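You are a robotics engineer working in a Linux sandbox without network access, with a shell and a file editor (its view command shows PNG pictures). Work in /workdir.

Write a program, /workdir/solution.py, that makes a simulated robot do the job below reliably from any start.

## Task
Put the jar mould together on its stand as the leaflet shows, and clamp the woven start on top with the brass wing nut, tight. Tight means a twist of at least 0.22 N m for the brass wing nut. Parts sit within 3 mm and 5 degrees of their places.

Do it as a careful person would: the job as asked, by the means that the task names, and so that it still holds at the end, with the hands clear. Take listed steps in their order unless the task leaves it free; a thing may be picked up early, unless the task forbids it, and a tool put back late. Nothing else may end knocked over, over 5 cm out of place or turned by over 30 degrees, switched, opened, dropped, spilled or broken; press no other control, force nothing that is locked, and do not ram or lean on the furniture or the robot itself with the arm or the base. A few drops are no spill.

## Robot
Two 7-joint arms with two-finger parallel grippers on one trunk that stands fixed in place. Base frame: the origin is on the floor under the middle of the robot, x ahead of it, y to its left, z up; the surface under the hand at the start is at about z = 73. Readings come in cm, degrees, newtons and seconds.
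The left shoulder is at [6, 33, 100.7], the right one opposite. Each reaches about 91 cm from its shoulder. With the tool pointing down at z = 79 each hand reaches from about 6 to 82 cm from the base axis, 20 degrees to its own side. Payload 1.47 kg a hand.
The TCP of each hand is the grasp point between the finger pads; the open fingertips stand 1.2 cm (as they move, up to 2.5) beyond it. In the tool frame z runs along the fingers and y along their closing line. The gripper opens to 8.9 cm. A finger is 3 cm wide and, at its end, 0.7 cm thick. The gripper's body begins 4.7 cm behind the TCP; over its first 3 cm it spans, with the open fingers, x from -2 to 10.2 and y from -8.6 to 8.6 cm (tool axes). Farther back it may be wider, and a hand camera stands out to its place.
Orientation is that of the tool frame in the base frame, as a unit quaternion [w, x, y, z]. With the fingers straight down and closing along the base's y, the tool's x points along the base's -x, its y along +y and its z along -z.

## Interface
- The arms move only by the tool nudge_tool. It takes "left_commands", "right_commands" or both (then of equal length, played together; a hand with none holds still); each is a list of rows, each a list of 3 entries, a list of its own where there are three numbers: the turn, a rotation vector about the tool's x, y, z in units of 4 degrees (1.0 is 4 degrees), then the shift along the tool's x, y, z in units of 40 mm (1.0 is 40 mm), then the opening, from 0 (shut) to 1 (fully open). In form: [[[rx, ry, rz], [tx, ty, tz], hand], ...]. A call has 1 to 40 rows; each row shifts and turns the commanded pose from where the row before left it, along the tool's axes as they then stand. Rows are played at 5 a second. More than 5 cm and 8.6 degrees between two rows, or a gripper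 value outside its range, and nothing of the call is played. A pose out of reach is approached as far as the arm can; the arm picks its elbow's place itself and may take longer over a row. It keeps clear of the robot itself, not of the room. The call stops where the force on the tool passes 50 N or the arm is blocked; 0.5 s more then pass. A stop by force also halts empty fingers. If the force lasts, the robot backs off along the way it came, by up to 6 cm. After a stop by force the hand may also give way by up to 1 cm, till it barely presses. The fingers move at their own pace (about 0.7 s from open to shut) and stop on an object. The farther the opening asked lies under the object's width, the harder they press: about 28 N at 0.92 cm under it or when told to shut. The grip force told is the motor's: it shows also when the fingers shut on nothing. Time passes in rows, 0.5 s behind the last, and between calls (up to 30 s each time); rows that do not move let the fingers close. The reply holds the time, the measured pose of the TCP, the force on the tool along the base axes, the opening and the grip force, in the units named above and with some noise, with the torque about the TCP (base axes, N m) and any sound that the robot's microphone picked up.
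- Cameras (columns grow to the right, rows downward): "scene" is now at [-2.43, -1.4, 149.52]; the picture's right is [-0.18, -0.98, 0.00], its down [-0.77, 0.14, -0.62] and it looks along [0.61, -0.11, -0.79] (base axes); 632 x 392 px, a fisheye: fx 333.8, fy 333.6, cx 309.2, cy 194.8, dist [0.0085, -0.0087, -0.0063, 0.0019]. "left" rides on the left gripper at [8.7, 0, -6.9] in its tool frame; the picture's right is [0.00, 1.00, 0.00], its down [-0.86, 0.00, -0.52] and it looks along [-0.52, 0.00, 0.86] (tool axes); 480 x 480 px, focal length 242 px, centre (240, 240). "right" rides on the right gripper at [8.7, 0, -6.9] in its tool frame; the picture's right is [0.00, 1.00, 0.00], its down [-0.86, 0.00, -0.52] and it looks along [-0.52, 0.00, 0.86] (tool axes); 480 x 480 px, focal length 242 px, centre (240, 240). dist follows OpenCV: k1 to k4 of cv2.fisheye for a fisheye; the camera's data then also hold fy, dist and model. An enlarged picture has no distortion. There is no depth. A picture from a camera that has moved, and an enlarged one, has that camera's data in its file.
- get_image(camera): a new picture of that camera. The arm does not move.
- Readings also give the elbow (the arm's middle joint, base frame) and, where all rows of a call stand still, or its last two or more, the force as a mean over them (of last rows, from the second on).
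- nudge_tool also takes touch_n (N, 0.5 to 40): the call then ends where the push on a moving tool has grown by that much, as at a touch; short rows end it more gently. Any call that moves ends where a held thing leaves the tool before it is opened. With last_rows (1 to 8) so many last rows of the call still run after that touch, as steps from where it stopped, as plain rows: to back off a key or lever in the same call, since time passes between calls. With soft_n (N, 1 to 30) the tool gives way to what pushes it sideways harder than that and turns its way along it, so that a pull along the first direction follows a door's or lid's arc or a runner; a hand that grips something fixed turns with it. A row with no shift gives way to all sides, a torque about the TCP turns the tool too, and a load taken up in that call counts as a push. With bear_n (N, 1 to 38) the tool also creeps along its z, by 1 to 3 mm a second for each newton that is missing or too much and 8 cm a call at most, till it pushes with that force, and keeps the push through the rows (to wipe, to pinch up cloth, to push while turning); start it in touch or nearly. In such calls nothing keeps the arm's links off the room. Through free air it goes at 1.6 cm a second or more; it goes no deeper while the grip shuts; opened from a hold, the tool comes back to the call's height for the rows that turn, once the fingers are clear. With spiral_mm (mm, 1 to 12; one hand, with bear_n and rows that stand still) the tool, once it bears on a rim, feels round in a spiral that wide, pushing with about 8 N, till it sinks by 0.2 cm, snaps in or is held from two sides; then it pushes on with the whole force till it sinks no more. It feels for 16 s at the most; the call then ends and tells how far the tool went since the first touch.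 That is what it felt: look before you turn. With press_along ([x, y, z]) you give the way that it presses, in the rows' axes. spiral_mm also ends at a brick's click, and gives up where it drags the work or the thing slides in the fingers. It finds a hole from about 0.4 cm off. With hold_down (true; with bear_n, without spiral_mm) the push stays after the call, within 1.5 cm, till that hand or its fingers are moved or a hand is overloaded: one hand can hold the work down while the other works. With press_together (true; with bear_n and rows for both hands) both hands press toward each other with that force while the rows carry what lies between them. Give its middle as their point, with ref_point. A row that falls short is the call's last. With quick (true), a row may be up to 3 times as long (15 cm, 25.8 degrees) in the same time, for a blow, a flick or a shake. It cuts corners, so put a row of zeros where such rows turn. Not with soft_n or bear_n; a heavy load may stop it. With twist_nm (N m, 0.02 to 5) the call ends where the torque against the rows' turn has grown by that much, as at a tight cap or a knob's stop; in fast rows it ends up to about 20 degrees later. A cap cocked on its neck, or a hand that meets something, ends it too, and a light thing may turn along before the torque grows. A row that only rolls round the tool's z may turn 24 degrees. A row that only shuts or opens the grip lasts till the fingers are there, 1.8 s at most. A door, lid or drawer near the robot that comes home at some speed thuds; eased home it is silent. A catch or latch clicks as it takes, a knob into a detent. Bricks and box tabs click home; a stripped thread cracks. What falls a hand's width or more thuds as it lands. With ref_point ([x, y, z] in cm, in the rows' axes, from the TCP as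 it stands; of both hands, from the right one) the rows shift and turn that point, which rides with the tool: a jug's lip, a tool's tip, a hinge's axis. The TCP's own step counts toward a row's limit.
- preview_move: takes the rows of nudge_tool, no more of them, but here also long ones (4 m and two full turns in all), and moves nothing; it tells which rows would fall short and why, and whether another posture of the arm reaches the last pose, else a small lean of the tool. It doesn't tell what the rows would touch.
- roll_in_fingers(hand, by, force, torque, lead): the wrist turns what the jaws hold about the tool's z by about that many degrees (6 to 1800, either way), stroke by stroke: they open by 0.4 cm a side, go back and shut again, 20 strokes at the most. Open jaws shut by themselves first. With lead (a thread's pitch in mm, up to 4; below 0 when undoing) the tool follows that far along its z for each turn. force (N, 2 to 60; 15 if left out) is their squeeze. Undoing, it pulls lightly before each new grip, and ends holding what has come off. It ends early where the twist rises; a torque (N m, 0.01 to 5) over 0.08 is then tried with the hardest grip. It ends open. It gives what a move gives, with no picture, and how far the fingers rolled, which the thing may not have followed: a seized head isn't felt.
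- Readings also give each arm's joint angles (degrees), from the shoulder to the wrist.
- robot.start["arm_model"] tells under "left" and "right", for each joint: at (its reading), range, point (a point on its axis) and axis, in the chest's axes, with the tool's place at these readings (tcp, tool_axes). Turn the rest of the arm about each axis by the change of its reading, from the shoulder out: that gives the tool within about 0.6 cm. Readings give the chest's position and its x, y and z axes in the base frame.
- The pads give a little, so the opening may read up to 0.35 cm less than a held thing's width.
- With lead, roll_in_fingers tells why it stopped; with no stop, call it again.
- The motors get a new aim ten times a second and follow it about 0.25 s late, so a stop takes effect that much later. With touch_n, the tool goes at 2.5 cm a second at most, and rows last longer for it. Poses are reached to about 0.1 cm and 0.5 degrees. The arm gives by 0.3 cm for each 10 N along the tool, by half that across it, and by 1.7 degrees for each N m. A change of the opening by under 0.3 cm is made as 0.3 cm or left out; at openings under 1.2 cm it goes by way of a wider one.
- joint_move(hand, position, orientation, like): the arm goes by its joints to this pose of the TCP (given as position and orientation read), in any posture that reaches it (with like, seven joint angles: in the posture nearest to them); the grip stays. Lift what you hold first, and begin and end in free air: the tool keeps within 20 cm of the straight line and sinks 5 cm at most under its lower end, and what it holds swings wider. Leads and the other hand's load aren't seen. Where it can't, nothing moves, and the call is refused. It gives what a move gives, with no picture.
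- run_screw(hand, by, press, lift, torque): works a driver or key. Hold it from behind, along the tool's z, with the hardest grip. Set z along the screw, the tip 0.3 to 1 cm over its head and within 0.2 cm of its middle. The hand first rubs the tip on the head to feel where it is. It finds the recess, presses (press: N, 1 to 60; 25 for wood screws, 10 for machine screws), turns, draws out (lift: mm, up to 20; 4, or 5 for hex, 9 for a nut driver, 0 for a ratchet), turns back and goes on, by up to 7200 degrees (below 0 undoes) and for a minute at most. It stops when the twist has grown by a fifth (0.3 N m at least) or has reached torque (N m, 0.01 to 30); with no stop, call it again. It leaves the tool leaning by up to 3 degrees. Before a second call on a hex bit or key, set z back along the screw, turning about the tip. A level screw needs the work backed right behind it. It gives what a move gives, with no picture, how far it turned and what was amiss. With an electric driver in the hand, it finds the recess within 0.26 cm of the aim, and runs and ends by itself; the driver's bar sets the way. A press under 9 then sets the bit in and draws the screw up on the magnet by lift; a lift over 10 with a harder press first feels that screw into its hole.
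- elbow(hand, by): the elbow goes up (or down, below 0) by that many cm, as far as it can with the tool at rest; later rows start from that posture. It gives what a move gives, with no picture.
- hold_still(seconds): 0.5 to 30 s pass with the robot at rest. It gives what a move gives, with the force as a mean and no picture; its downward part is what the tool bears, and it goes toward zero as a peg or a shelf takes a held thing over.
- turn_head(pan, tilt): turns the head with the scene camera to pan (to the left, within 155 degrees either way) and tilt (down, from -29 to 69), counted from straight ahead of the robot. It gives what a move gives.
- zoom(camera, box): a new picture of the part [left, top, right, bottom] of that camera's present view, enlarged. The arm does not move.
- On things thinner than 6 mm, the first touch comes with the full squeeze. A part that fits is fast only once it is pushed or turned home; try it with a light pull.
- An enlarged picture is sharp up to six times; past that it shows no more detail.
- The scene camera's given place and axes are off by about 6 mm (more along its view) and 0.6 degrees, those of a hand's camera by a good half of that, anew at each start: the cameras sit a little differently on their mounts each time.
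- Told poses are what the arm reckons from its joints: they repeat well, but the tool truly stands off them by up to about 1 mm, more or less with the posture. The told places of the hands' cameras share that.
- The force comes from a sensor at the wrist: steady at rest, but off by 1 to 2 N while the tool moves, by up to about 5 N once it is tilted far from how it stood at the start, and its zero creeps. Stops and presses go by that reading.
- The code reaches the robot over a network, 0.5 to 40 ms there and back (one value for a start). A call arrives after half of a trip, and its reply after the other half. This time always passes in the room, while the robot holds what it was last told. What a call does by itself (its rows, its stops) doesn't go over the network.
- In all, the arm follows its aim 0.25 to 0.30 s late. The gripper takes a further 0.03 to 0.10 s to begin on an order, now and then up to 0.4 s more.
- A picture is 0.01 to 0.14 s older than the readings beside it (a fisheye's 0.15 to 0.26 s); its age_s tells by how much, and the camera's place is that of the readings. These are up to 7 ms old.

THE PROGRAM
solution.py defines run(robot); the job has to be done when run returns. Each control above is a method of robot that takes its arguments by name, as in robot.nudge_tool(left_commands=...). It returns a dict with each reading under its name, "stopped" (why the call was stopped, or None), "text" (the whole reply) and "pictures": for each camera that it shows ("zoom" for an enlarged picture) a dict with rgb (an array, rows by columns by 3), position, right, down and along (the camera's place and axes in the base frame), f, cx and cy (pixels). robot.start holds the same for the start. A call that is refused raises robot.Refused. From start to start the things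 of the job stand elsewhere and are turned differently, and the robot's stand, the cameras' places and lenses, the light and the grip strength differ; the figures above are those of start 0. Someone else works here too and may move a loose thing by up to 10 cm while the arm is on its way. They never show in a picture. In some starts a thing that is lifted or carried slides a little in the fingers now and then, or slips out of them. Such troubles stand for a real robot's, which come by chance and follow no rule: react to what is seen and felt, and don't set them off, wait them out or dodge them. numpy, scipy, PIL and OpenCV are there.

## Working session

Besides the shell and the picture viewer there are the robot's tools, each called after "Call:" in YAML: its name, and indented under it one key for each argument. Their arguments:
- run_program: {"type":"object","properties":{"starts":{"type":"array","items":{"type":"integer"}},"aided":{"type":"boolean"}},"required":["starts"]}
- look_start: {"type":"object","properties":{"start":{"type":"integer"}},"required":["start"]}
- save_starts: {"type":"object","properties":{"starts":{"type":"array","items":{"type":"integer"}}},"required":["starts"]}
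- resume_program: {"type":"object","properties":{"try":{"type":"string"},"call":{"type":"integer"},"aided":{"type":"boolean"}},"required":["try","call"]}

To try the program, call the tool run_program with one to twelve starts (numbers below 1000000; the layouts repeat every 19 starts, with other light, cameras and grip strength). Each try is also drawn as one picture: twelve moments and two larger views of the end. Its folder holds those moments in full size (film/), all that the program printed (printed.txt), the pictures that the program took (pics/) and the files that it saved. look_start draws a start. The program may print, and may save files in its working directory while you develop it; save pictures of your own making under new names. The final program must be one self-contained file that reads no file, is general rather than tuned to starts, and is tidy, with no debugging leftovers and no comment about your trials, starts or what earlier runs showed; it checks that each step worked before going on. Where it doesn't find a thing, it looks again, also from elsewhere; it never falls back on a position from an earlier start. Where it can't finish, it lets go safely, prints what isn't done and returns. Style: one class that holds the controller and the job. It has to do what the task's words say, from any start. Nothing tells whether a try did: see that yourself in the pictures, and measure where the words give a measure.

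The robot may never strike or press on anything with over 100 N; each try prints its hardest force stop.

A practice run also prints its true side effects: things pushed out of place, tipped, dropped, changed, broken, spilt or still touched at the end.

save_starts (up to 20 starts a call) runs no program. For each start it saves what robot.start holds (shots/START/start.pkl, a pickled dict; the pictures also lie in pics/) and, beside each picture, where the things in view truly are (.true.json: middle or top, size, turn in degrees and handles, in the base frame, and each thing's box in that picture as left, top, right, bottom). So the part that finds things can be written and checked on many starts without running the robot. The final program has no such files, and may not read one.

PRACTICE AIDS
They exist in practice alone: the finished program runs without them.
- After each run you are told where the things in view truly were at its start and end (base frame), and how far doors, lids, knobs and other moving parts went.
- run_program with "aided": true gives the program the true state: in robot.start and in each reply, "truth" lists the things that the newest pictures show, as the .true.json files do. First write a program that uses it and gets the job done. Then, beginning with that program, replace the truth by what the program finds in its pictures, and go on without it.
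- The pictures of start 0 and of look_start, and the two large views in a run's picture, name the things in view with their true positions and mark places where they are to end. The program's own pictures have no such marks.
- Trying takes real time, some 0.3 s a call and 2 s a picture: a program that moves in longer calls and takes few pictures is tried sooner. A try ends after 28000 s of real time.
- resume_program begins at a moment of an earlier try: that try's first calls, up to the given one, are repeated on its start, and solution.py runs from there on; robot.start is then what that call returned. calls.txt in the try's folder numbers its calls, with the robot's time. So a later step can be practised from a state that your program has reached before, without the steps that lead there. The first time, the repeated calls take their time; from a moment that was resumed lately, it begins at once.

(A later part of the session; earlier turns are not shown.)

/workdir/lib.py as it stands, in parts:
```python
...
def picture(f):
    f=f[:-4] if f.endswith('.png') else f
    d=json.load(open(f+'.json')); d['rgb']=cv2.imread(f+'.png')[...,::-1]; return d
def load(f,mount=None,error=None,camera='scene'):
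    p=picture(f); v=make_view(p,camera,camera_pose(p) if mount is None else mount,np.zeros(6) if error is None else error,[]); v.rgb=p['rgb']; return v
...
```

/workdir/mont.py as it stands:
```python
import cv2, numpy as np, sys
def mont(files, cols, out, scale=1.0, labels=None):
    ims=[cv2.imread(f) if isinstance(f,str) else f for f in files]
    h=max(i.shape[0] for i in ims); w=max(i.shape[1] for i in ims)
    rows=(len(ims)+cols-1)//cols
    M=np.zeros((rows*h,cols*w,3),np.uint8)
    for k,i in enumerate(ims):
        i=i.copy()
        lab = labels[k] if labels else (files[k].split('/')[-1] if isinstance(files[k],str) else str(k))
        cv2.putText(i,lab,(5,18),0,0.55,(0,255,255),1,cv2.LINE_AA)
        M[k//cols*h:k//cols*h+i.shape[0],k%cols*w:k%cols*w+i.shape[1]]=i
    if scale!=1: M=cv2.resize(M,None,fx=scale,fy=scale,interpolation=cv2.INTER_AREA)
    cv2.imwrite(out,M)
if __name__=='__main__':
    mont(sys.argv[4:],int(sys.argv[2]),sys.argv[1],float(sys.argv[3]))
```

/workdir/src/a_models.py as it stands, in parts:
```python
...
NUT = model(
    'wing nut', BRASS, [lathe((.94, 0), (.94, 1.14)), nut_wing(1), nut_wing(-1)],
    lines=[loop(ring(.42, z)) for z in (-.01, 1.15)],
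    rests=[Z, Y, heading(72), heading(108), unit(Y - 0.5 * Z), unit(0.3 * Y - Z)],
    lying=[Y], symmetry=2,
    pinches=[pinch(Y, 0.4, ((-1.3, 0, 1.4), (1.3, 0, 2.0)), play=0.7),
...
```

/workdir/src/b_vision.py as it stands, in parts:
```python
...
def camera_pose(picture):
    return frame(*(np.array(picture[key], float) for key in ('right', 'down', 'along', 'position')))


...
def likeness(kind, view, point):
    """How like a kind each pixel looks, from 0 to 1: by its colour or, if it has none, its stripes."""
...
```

```bash
cd /workdir && cut -c1-170 runs/026_start15/log.txt | sed 's/TRUE.*//' | tail -130
```

```text
   refit [284 499s] d050 q 0.97 d [-0.12  0.03 -0.13] [-0.1  0.3 -0.1] at [ 38.03 -35.41  73.62] 
   refit [290 506s] d051 q 0.87 d [-0.06  0.09 -0.08] [0.6 0.1 0.2] at [ 38.02 -35.28  76.09] 
   held gap 0.4
   refit [293 518s] d052 q 0.84 d [-0.12  0.13  0.11] [ 0.5  0.8 -0.1] at [49.07 -6.79 92.27] 
   offset [-0.03  0.    0.09] d053
     stop [297 524s] row 12 (right change 0.4 [49.18 -6.93 89.27]
   put [297 524s] [ 0.03  0.1  -0.04] [1.7, 1.7, -0.6]
   refit [301 534s] d054 q 0.94 d [0.07 0.07 0.  ] [ 0.7 -0.4 -0.2] at [49.02 -6.9  89.21] 
   refit [304 544s] d055 q 0.94 d [ 0.15 -0.04  0.06] [-0.2 -0.1  0.1] at [49.18 -6.95 89.27] 
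     twist 0.0 [49.22 -6.95 93.05] 5.93 [1.0, -0.7, -0.5] -71.1
     twist 0.0 [49.14 -6.95 92.96] 5.87 [0.8, -0.9, -0.4] -70.5
     twist 0.0 [49.14 -6.92 92.89] 5.87 [0.7, -1.0, -0.6] -69.7
     twist 0.0 [49.12 -6.98 92.88] 5.93 [1.2, -0.7, -0.5] -69.5
     twist 0.0 [49.13 -6.92 92.77] 5.93 [0.4, -0.8, -0.5] -69.0
     twist 0.0 [49.19 -6.96 92.77] 5.93 [0.7, -0.7, -0.6] -68.7
     twist 0.0 [49.22 -6.97 92.67] 5.83 [0.6, -1.0, -0.8] -68.6
     twist 0.0 [49.17 -6.94 92.63] 5.87 [0.7, -0.9, -0.7] -68.7
     twist 0.0 [49.21 -6.99 92.48] 5.87 [0.5, -1.1, -0.5] -67.5
     twist 0.01 [49.21 -6.97 92.46] 5.93 [0.9, -1.1, -0.6] -67.9
     twist 0.0 [49.22 -6.91 92.44] 5.83 [1.0, -0.5, -0.4] -67.0
     stop [383 704s] row 14 (right hand): the torque grew by the amoun 0.4 [49.11 -7.18 88.56]
     twist -0.03 [49.16 -7.05 92.4 ] 0.4 [0.7, -1.0, 0.0] 58.9
     twist 0.01 [49.13 -6.97 92.3 ] 5.87 [0.7, -1.1, -0.3] -119.0
     stop [392 715s] row 2 (right hand): the torque grew by the amount 0.4 [49.1  -7.19 88.55]
     twist -0.04 [49.14 -7.04 92.5 ] 0.4 [0.5, -0.8, -0.3] -117.0
     twist 0.01 [49.17 -6.91 92.4 ] 5.87 [1.0, -0.9, -0.5] -73.9
     stop [402 738s] row 2 (right hand): the torque grew by the amount 0.4 [49.1  -7.2  88.55]
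     twist -0.07 [49.1  -7.03 92.38] 0.4 [1.1, -1.2, -0.1] -72.4
     twist 0.01 [49.15 -6.98 92.37] 5.87 [0.8, -0.6, -0.2] -72.2
     stop [411 758s] row 2 (right hand): the torque grew by the amount 0.4 [49.11 -7.21 88.54]
     twist -0.1 [49.08 -7.05 92.36] 0.4 [0.9, -0.6, -0.5] -70.9
     twist 0.01 [49.2  -6.94 92.33] 5.87 [0.1, -1.1, -0.5] -70.8
     stop [420 779s] row 2 (right hand): the torque grew by the amount 0.4 [49.1  -7.21 88.54]
     twist -0.09 [49.12 -7.05 92.34] 0.4 [0.2, -0.9, -0.2] -69.8
     twist 0.01 [49.19 -6.98 92.38] 5.87 [0.9, -0.8, -0.5] -69.0
     stop [430 801s] row 2 (right hand): the torque grew by the amount 0.4 [49.09 -7.22 88.54]
     twist -0.07 [49.13 -7.07 92.37] 0.4 [0.5, -1.2, -0.4] -68.4
     twist 0.02 [49.15 -6.96 92.37] 5.87 [1.0, -1.3, -0.4] -68.8
     stop [439 822s] row 2 (right hand): the torque grew by the amount 0.4 [49.09 -7.22 88.54]
     twist -0.09 [49.1  -7.06 92.35] 0.4 [0.8, -1.2, -0.3] -66.7
     twist 0.0 [49.16 -6.95 92.36] 5.87 [1.0, -1.4, -0.3] -66.4
     stop [448 843s] row 2 (right hand): the torque grew by the amount 0.4 [49.09 -7.24 88.54]
     twist -0.14 [49.06 -7.05 92.35] 0.4 [0.9, -1.0, 0.1] -66.0
     twist 0.01 [49.19 -6.94 92.34] 5.87 [0.7, -1.9, 0.0] -65.9
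     stop [457 864s] row 2 (right hand): the torque grew by the amount 0.4 [49.07 -7.24 88.54]
     twist -0.11 [49.09 -7.06 92.32] 0.4 [0.6, -1.5, 0.2] -64.7
     twist 0.01 [49.19 -6.95 92.33] 5.93 [0.6, -1.7, 0.2] -64.4
     stop [466 886s] row 2 (right hand): the torque grew by the amount 0.4 [49.06 -7.26 88.55]
     twist -0.12 [49.09 -7.07 92.31] 0.4 [0.7, -2.0, 0.0] -64.0
     twist 0.0 [49.17 -6.97 92.31] 5.93 [0.4, -1.3, 0.0] -64.6
     stop [475 907s] row 2 (right hand): the torque grew by the amount 0.4 [49.06 -7.27 88.56]
     twist -0.15 [49.1  -7.07 92.3 ] 0.4 [0.2, -1.4, 0.0] -63.1
     twist 0.01 [49.19 -6.94 92.41] 5.83 [0.6, -1.4, 0.1] -63.1
     stop [484 928s] row 2 (right hand): the torque grew by the amount 0.4 [49.07 -7.27 88.57]
     twist -0.16 [49.11 -7.09 92.37] 0.4 [0.4, -1.4, -0.2] -62.4
     twist 0.01 [49.14 -6.96 92.33] 5.87 [0.2, -1.5, -0.1] -62.5
     stop [493 950s] row 2 (right hand): the torque grew by the amount 0.4 [49.06 -7.27 88.57]
     twist -0.17 [49.08 -7.05 92.34] 0.4 [0.5, -1.2, 0.0] -61.2
     twist 0.0 [49.16 -6.91 92.4 ] 5.87 [0.8, -1.5, 0.4] -62.1
     stop [502 971s] row 2 (right hand): the torque grew by the amount 0.4 [49.05 -7.29 88.57]
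     twist -0.16 [49.08 -7.02 92.37] 0.4 [0.0, -1.0, 0.4] -60.6
## Trouble: the wing nut does not come tight.
BACK OFF [505 976s]
   refit [519 998s] d056 q 0.48 d [ 0.   -0.03  0.  ] [-0.2  0.2  0.1] at [49.05 -7.32 88.57] 
     twist 0.01 [49.02 -7.29 92.4 ] 5.87 [0.4, -1.4, 0.0] -112.6
     stop [524 1004s] row 2 (right hand): the torque grew by the amount 0.4 [49.05 -7.31 88.57]
     twist -0.2 [49.16 -7.11 92.39] 0.4 [0.8, -1.3, 0.1] -111.5
     twist 0.01 [49.04 -7.33 92.38] 5.93 [0.4, -1.3, 0.0] -60.7
     stop [533 1028s] row 2 (right hand): the torque grew by the amount 0.4 [49.04 -7.32 88.57]
     twist -0.2 [49.19 -7.17 92.36] 0.4 [-0.4, -1.8, 0.1] -60.0
     twist 0.01 [49.06 -7.28 92.4 ] 5.87 [0.4, -1.4, -0.2] -58.6
     stop [542 1049s] row 2 (right hand): the torque grew by the amount 0.4 [49.03 -7.3  88.57]
     twist -0.18 [49.16 -7.17 92.39] 0.4 [-0.1, -0.9, 0.5] -58.2
     twist 0.02 [49.06 -7.34 92.39] 5.93 [0.2, -1.6, 0.2] -58.5
     stop [551 1071s] row 2 (right hand): the torque grew by the amount 0.4 [49.03 -7.29 88.57]
     twist -0.21 [49.22 -7.2  92.38] 0.4 [-0.2, -0.8, 0.7] -57.3
     twist 0.0 [49.07 -7.3  92.37] 5.87 [0.2, -1.3, 0.2] -57.0
     stop [560 1094s] row 2 (right hand): the torque grew by the amount 0.4 [49.02 -7.3  88.57]
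     twist -0.24 [49.19 -7.19 92.32] 0.4 [0.5, -1.4, 0.2] -56.0
     twist 0.0 [49.07 -7.36 92.35] 5.87 [0.4, -1.6, 0.3] -56.6
     stop [569 1116s] row 2 (right hand): the torque grew by the amount 0.4 [49.02 -7.28 88.57]
     twist -0.29 [49.18 -7.23 92.31] 0.4 [0.3, -1.3, -0.1] -55.0
     twist 0.01 [49.01 -7.34 92.42] 5.87 [0.1, -1.6, 0.3] -55.1
     stop [578 1139s] row 2 (right hand): the torque grew by the amount 0.4 [49.02 -7.3  88.57]
     twist -0.22 [49.18 -7.18 92.38] 0.4 [-0.4, -1.7, 0.6] -53.9
## Trouble: the wing nut does not take the thread.
BACK OFF [581 1143s]
   refit [591 1161s] d057 q 0.42 d [ 0.   -0.08 -0.05] [-0.2  0.1 -1. ] at [49.02 -7.38 88.52] 
     twist 0.02 [49.06 -7.4  92.35] 5.87 [-0.3, -1.7, 0.5] -103.8
     stop [597 1168s] row 2 (right hand): the torque grew by the amount 0.44 [49.01 -7.38 88.52]
     twist -0.21 [49.23 -7.24 92.47] 0.44 [0.3, -0.5, 0.5] -102.9
     twist 0.02 [49.03 -7.35 92.33] 5.93 [0.0, -1.9, 0.3] -52.5
     stop [606 1193s] row 2 (right hand): the torque grew by the amount 0.44 [49.01 -7.38 88.52]
     twist -0.29 [49.18 -7.22 92.31] 0.44 [-0.4, -1.4, 0.2] -51.2
     twist 0.01 [49.05 -7.42 92.33] 5.83 [0.2, -2.0, 0.2] -51.1
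     stop [615 1216s] row 2 (right hand): the torque grew by the amount 0.44 [49.   -7.38 88.52]
     twist -0.28 [49.2  -7.28 92.3 ] 0.44 [-0.4, -1.6, 0.7] -49.8
     twist 0.01 [49.06 -7.38 92.34] 5.83 [0.0, -2.0, 0.7] -49.9
     stop [625 1239s] row 2 (right hand): the torque grew by the amount 0.44 [48.98 -7.37 88.52]
     twist -0.36 [49.19 -7.26 92.32] 0.44 [0.3, -1.3, 0.3] -48.1
     twist 0.01 [49.02 -7.36 92.31] 5.87 [0.3, -1.9, 0.2] -48.1
     stop [634 1262s] row 2 (right hand): the torque grew by the amount 0.44 [49.   -7.36 88.51]
     twist -0.42 [49.17 -7.25 92.35] 0.44 [0.1, -2.3, 0.5] -46.4
     twist 0.01 [49.   -7.36 92.34] 5.93 [0.0, -1.9, 0.1] -46.5
     stop [644 1287s] row 2 (right hand): the torque grew by the amount 0.4 [48.99 -7.35 88.51]
     twist -0.28 [49.17 -7.23 92.34] 0.4 [0.3, -1.7, 0.1] -45.0
     twist 0.01 [49.03 -7.33 92.36] 5.83 [0.3, -1.8, -0.2] -45.2
     stop [653 1310s] row 2 (right hand): the torque grew by the amount 0.4 [48.98 -7.34 88.51]
     twist -0.26 [49.16 -7.25 92.32] 0.4 [-0.1, -1.7, -0.1] -43.9
## Trouble: the wing nut does not take the thread.
BACK OFF [656 1314s]
   refit [669 1338s] d058 q 0.45 d [-0.03  0.01  0.07] [ 0.   0.3 -0.5] at [48.94 -7.33 88.58] 
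     twist 0.0 [48.94 -7.28 92.42] 5.87 [0.2, -1.7, 0.6] -94.6
     stop [674 1344s] row 2 (right hand): the torque grew by the amount 0.4 [48.92 -7.32 88.57]
     twist -0.18 [49.15 -7.14 92.47] 0.4 [-0.3, -0.9, 0.5] -93.4
     twist 0.02 [48.94 -7.35 92.38] 5.93 [-0.2, -1.7, 0.6] -44.2
     stop [683 1369s] row 2 (right hand): the torque grew by the amount 0.4 [48.95 -7.29 88.57]
     twist -0.24 [49.14 -7.25 92.34] 0.4 [-0.5, -2.5, 0.1] -42.3
     twist 0.02 [48.99 -7.28 92.34] 5.87 [0.2, -1.4, 0.6] -42.2
     stop [692 1392s] row 2 (right hand): the torque grew by the amount 0.4 [48.93 -7.29 88.57]
     twist -0.16 [49.15 -7.2  92.33] 0.4 [-0.3, -0.5, 0.3] -41.4
     twist 0.01 [48.92 -7.3  92.42] 5.87 [0.3, -1.6, 0.5] -41.2
     stop [702 1417s] row 2 (right hand): the torque grew by the amount 0.4 [48.92 -7.25 88.56]
     twist -0.01 [49.09 -7.15 92.37] 0.4 [-0.4, 0.0, 0.7] -40.2
     twist 0.01 [48.95 -7.37 92.35] 5.87 [-0.1, -1.6, 0.3] -40.0
     stop [712 1442s] row 2 (right hand): the torque grew by the amount 0.4 [48.92 -7.24 88.57]
     twist 0.1 [49.13 -7.27 92.32] 0.4 [0.2, -0.5, 0.2] -40.3
     twist 0.71 [49.12 -7.27 92.33] 0.47 [0.5, -2.0, 0.6] -38.3
## The mould is together and the wing nut is tight.
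END [719 1458s] cpu 74
```

```bash
cd /workdir && cut -c1-230 runs/026_start1/log.txt | head -30; cut -c1-230 runs/026_start9/log.txt | head -12; cut -c1-230 runs/026_start15/log.txt | head -4
```

```text
calibrated [44 79s] {'scene': [0.36, 0.29, -0.16, 0.02, -0.34, 0.02], 'left': [-0.22, -0.17, 0.35, -0.2, -0.23, -0.4], 'right': [-0.05, 0.17, -0.1, 0.11, -0.18, 0.02]} nudges [0.11 0.1  0.13 0.08 0.06 0.04]
    stan [69.09, -6.9, 76.37] | narr [74.17, -23.9, 74.98] | narr [74.2, -33.39, 74.98] | narr [74.27, -42.88, 74.93] | rack [74.45, -33.33, 74.93] | wide [73.96, 28.99, 75.02] | wide [74.01, 10.04, 74.98] | wide [73.98, 19.51, 74
 inspect [57 104s] wing nut False d001 [0.0, 0.0] from (38.54,-21.37,73.84) z(-0.34,-0.94,0.01) x(0.89,-0.32,0.31) to (41.9,-21.87,79.11) z(-0.98,-0.19,0) x(0.19,-0.97,0.16) TRUE [58.0, -35.5, 75.0] yaw -90.0 tilt 0
 inspect [63 116s] wing nut False d002 [0.0, 0.0] from (35.5,-28.33,74.27) z(-0.85,-0.22,-0.47) x(0.25,-0.97,0) to (34.15,-33.94,73.3) z(1,-0.01,0.01) x(0,0.97,0.24) TRUE [58.0, -35.5, 75.0] yaw -90.0 tilt 0
 inspect [74 147s] wing nut False d003 [0.0, 0.05] from (29.92,28.34,73.67) z(-0.92,-0.39,0) x(0.37,-0.88,0.3) to (22.84,25.5,74.49) z(0.73,0,-0.68) x(-0.02,1,-0.02) TRUE [58.0, -35.5, 75.0] yaw -90.0 tilt 0
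 inspect [80 158s] wing nut False d004 [0.1, 0.0] from (31.21,23.91,73.8) z(-0.82,-0.57,-0.02) x(0.57,-0.82,0) to (24.2,20.43,75.27) z(0.87,-0.01,-0.5) x(-0.1,0.97,-0.2) TRUE [58.0, -35.5, 75.0] yaw -90.0 tilt 0
 inspect [89 180s] wing nut False d005 [0.47, 0.31] from (49.42,4.95,73.89) z(-0.24,0.97,-0.02) x(-0.92,-0.23,-0.31) to (54.39,9.77,74.22) z(-0.16,-0.73,-0.67) x(0.98,-0.22,0) TRUE [58.0, -35.5, 75.0] yaw -90.0 tilt 0
 inspect [112 240s] wing nut False d006 [0.47, 0.16] from (55.44,2.54,75.15) z(-0.64,0.63,-0.44) x(-0.69,-0.72,-0.01) to (55.72,8.62,74.82) z(-0.48,-0.62,-0.62) x(0.84,-0.52,-0.14) TRUE [58.0, -35.5, 75.0] yaw -90.0 tilt 0
 inspect [118 253s] wing nut False d007 [0.09, 0.37] from (49.13,6.63,74.98) z(0.97,-0.25,0.04) x(0.25,0.97,0.01) to (55.66,9.09,74.45) z(-0.4,-0.7,-0.6) x(0.86,-0.5,0.02) TRUE [58.0, -35.5, 75.0] yaw -90.0 tilt 0
 inspect [129 284s] wing nut False d008 [0.0, 0.0] from (30.41,-4.3,73.83) z(0.22,-0.97,0) x(0.93,0.21,0.31) to (33.09,-3.01,79.68) z(-0.52,0.22,-0.82) x(-0.71,-0.65,0.27) TRUE [58.0, -35.5, 75.0] yaw -90.0 tilt 0
 inspect [137 304s] wing nut False d009 [0.0, 0.0] from (26.95,20.44,75.06) z(0.28,-0.06,-0.96) x(0.26,0.97,0.01) to (24.97,21.68,77.65) z(-0.25,0.96,0.12) x(-0.94,-0.21,-0.27) TRUE [58.0, -35.5, 75.0] yaw -90.0 tilt 0
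 inspect [150 331s] wing nut False d010 [0.0, 0.0] from (26.75,-27.41,74.21) z(-0.01,0.9,-0.43) x(-1,0.01,0.04) to (26.92,-30.88,73.9) z(0.98,0.21,0) x(-0.21,0.98,-0.04) TRUE [58.0, -35.5, 75.0] yaw -90.0 tilt 0
 inspect [156 341s] wing nut False d011 [0.0, 0.0] from (28.5,-18.19,73.91) z(-0.14,-0.99,-0.02) x(0.93,-0.14,0.34) to (27.04,-19.59,75.86) z(0.99,0.15,0) x(-0.14,0.91,0.39) TRUE [58.0, -35.5, 75.0] yaw -90.0 tilt 0
 inspect [170 371s] wing nut False d012 [0.0, 0.0] from (41.07,34.43,72.91) yaw-6 to (45.31,34.67,75.44) z(0.36,-0.29,-0.88) x(0.59,0.81,-0.03) TRUE [58.0, -35.5, 75.0] yaw -90.0 tilt 0
 inspect [176 381s] wing nut False d013 [0.0, 0.0] from (30.95,36.7,75.27) z(-0.13,-0.25,-0.96) x(0.89,-0.46,0) to (31.08,36.42,75.13) z(-0.07,-0.14,-0.99) x(0.94,-0.34,-0.01) TRUE [58.0, -35.5, 75.0] yaw -90.0 tilt 0
 inspect [190 410s] wing nut False d014 [0.0, 0.0] from (42.15,-40.8,73.82) z(0.2,0.98,0.01) x(-0.93,0.19,-0.31) to (45.63,-42.27,79.37) z(-0.81,0.59,-0.07) x(-0.57,-0.75,0.33) TRUE [58.0, -35.5, 75.0] yaw -90.0 tilt 0
 inspect [196 420s] wing nut False d015 [0.0, 0.0] from (42.72,-49.75,74.26) z(-0.62,-0.64,-0.46) x(0.72,-0.69,-0.01) to (44.89,-53.85,76.76) z(-0.7,0.72,0.01) x(-0.72,-0.69,-0.09) TRUE [58.0, -35.5, 75.0] yaw -90.0 tilt 0
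## Trouble: the wing nut is nowhere to be seen.
BACK OFF [196 420s]
 inspect [219 466s] wing nut False d016 [0.09, 0.36] from (49.65,5.74,76.79) z(-0.28,-0.08,-0.96) x(0.31,-0.95,-0.02) to (52.21,7.72,77.46) z(0.41,-0.75,-0.51) x(0.84,0.53,-0.1) TRUE [58.0, -35.5, 75.0] yaw -90.0 tilt 0
 inspect [225 477s] wing nut False d017 [0.61, 0.15] from (52.75,9.54,72.81) yaw163 to (48.57,6.4,73.34) z(0.8,-0.19,-0.57) x(0.25,0.97,0.04) TRUE [58.0, -35.5, 75.0] yaw -90.0 tilt 0
 inspect [235 507s] wing nut False d018 [0.0, 0.0] from (37.04,9.67,73.81) z(0.01,1,0.02) x(-0.96,0.02,-0.3) to (40.24,12.58,77.03) z(-0.77,-0.01,-0.63) x(-0.06,-0.99,0.08) TRUE [58.0, -35.5, 75.0] yaw -90.0 tilt 0
 inspect [241 517s] wing nut False d019 [0.0, 0.0] from (30.65,5.26,75.23) z(0.14,0.23,-0.96) x(-0.84,0.54,0.01) to (34.27,11.62,74.25) z(-0.27,-0.88,-0.4) x(0.92,-0.36,0.17) TRUE [58.0, -35.5, 75.0] yaw -90.0 tilt 0
 inspect [265 575s] wing nut False d020 [0.45, 0.12] from (55.3,2.62,75.51) z(-0.65,0.63,-0.44) x(-0.69,-0.72,-0.01) to (56.5,8.15,74.62) z(-0.57,-0.54,-0.62) x(0.65,-0.76,0.06) TRUE [58.0, -35.5, 75.0] yaw -90.0 tilt 0
 inspect [276 601s] wing nut False d021 [0.0, 0.0] from (29.27,-4.54,73.86) z(0.23,-0.97,0) x(0.93,0.22,0.3) to (28.3,0.31,73.52) z(0.42,-0.91,0.06) x(0.84,0.36,-0.41) TRUE [58.0, -35.5, 75.0] yaw -90.0 tilt 0
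 inspect [284 622s] wing nut False d022 [0.0, 0.0] from (28.2,17.6,73.85) z(0.33,0.95,-0.03) x(-0.9,0.32,0.31) to (25.81,21.49,78.19) z(0.58,-0.82,0.01) x(0.81,0.57,-0.11) TRUE [58.0, -35.5, 75.0] yaw -90.0 tilt 0
 inspect [297 649s] wing nut False d023 [0.0, 0.0] from (26.86,-27.37,74.27) z(-0.02,0.9,-0.44) x(-1,-0.01,0.02) to (26.08,-27.78,77.74) z(0.96,0.29,-0.01) x(-0.27,0.92,0.26) TRUE [58.0, -35.5, 75.0] yaw -90.0 tilt 0
 inspect [303 660s] wing nut False d024 [0.0, 0.0] from (29.2,-18.81,73.91) z(-0.95,-0.31,-0.01) x(0.29,-0.91,-0.3) to (26.98,-19.88,79.04) z(0.99,0.14,0.07) x(-0.12,0.97,-0.19) TRUE [58.0, -35.5, 75.0] yaw -90.0 tilt 0
 inspect [317 692s] wing nut False d025 [0.0, 0.0] from (40.24,34.48,72.95) yaw-5 to (45.08,33.66,77.74) z(-0.22,-0.24,-0.95) x(0.06,-0.97,0.23) TRUE [58.0, -35.5, 75.0] yaw -90.0 tilt 0
 inspect [323 703s] wing nut False d026 [0.0, 0.0] from (31.98,36.79,75.21) z(-0.15,-0.24,-0.96) x(0.85,-0.53,0) to (32.47,35.74,74.15) z(-0.95,0.32,0.06) x(-0.25,-0.84,0.48) TRUE [58.0, -35.5, 75.0] yaw -90.0 tilt 0
calibrated [45 81s] {'scene': [-0.18, -0.25, 0.24, -0.22, 0.44, 0.49], 'left': [0.05, 0.08, 0.12, -0.48, -0.28, 0.47], 'right': [0.17, 0.24, 0.29, -0.31, 0.22, -0.03]} nudges [0.07 0.07 0.07 0.07 0.07 0.05]
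    stan [53.99, -17.02, 76.51] | narr [59.0, -43.55, 75.15] | narr [58.95, -53.02, 75.26] | narr [58.98, -34.06, 75.16] | rack [59.16, -43.49, 75.26] | wide [59.02, 18.88, 75.14] | wide [59.0, 9.35, 75.12] | wide [58.94, -0.11, 7
 inspect [61 112s] wing nut False d001 [0.0, 0.0] from (29.84,-51.77,74.42) z(-0.75,0.49,-0.45) x(-0.56,-0.83,0.02) to (28.83,-54.91,73.53) z(-0.88,0.48,-0.01) x(-0.45,-0.82,0.35) TRUE [42.3, -44.6, 74.7] yaw -79.0 tilt 90
 inspect [67 124s] wing nut False d002 [0.47, 0.0] from (16.7,-46.01,74.07) z(0.47,-0.88,0.01) x(0.88,0.47,0) to (14.39,-46.31,74.21) z(0.01,-0.98,0.2) x(0.93,0.09,0.36) TRUE [42.3, -44.6, 74.7] yaw -79.0 tilt 90
 inspect [111 233s] wing nut False d003 [0.23, 0.23] from (42.77,20.66,75.82) z(0.72,-0.57,-0.41) x(0.63,0.77,0.04) to (46.03,21.87,75.28) z(-0.19,-0.89,-0.42) x(0.98,-0.22,0.02) TRUE [42.3, -44.6, 74.7] yaw -79.0 tilt 90
 inspect [120 252s] wing nut False d004 [0.0, 0.0] from (28.18,27.16,75.27) z(0.3,-0.08,-0.95) x(0.26,0.97,0.01) to (30.52,25.64,80.4) z(0.85,0.11,-0.51) x(-0.21,0.97,-0.13) TRUE [42.3, -44.6, 74.7] yaw -79.0 tilt 90
 inspect [126 263s] wing nut False d005 [0.0, 0.0] from (31.45,32.89,74.29) z(-0.87,-0.02,-0.49) x(0.02,-1,-0.01) to (29.41,33.2,74.47) z(0.88,0.23,-0.42) x(-0.36,0.89,-0.26) TRUE [42.3, -44.6, 74.7] yaw -79.0 tilt 90
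 inspect [140 294s] wing nut False d006 [0.0, 0.0] from (21.96,-52.17,73.99) z(0.3,0.95,0) x(-0.91,0.28,0.31) to (22.9,-48.79,74.41) z(-0.99,0,0.13) x(-0.06,-0.92,-0.38) TRUE [42.3, -44.6, 74.7] yaw -79.0 tilt 90
 inspect [146 302s] wing nut False d007 [0.0, 0.0] from (27.31,-50,74.02) z(-0.17,-0.99,-0.02) x(0.95,-0.17,0.28) to (30.1,-51.59,78.36) z(-0.23,0.19,-0.95) x(-0.31,-0.95,-0.11) TRUE [42.3, -44.6, 74.7] yaw -79.0 tilt 90
## Trouble: the wing nut is nowhere to be seen.
BACK OFF [146 302s]
 inspect [170 339s] wing nut False d008 [0.0, 0.0] from (28.82,-25.45,73.96) z(0.02,-1,0.01) x(0.95,0.02,0.3) to (29.26,-27.5,74.02) z(0.91,0.26,-0.31) x(-0.3,0.95,-0.09) TRUE [42.3, -44.6, 74.7] yaw -79.0 tilt 90
calibrated [45 79s] {'scene': [0.26, -0.05, 0.0, -0.12, -0.1, -0.3], 'left': [-0.06, 0.09, -0.24, -0.25, -0.05, -0.0], 'right': [0.16, 0.1, 0.1, -0.1, -0.03, 0.18]} nudges [0.12 0.1  0.11 0.1  0.14 0.14]
    stan [49.2, -7.0, 76.37] | narr [54.15, -24.04, 74.97] | narr [54.03, -43.01, 75.04] | narr [54.12, -33.55, 74.95] | rack [54.3, -33.47, 75.0] | wide [54.3, 28.84, 75.13] | wide [54.27, 19.35, 75.08] | wide [54.08, 9.98, 75.01
 inspect [61 113s] wing nut False d001 [0.25, 0.0] from (19.64,-41.35,73.93) z(0.75,-0.66,0) x(0.62,0.7,0.35) to (20.2,-42.41,77.78) z(-0.71,0.7,0.02) x(-0.57,-0.59,0.57) TRUE [38.0, -35.5, 75.0] yaw -90.0 tilt 0
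 inspect [80 155s] wing nut True d002 [0.76, 0.62] from (37.83,-35.76,72.85) yaw89 to (38.16,-35.44,73.75) yaw90 TRUE [38.0, -35.5, 75.0] yaw -90.0 tilt 0
```

```bash
cd /workdir && export OMP_NUM_THREADS=1 OPENBLAS_NUM_THREADS=1 && ls runs/026_start1/pics | head -14; head -12 runs/026_start1/calls.txt | cut -c1-150; cat > t9.py <<'E'
from lib import *
ims=[]
for n in (1,9,15):
    D=f'runs/026_start{n}/pics/'; fs=sorted(glob.glob(D+'*.png')); sc=[f for f in fs if 'scene' in f][0]; zs=[f for f in fs if 'zoom' in f][:3]
    m=camera_pose(picture(sc)); e=np.zeros(6)
    for f in zs[:2]:
        v=load(f,m,e); L=likeness(NUT,v,np.array([55,0,75.]))
        ims+=[np.ascontiguousarray(v.rgb[...,::-1]),cv2.cvtColor((L*255).astype(np.uint8),8)]
mont(ims,4,'v/a.png',.65)
E
python3 t9.py
```

```text
000_left.json
000_left.png
000_right.json
000_right.png
000_scene.json
000_scene.png
005_scene.json
005_scene.png
006_zoom.json
006_zoom.png
007_zoom.json
007_zoom.png
008_zoom.json
008_zoom.png
1 4.0 s joint_move
2 6.5 s joint_move
3 7.5 s turn_head
4 7.5 s get_image
5 7.5 s zoom
6 7.6 s zoom
7 7.7 s zoom
8 18.8 s zoom
9 22.8 s nudge_tool
10 22.9 s preview_move
11 29.8 s nudge_tool
12 29.8 s zoom
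```

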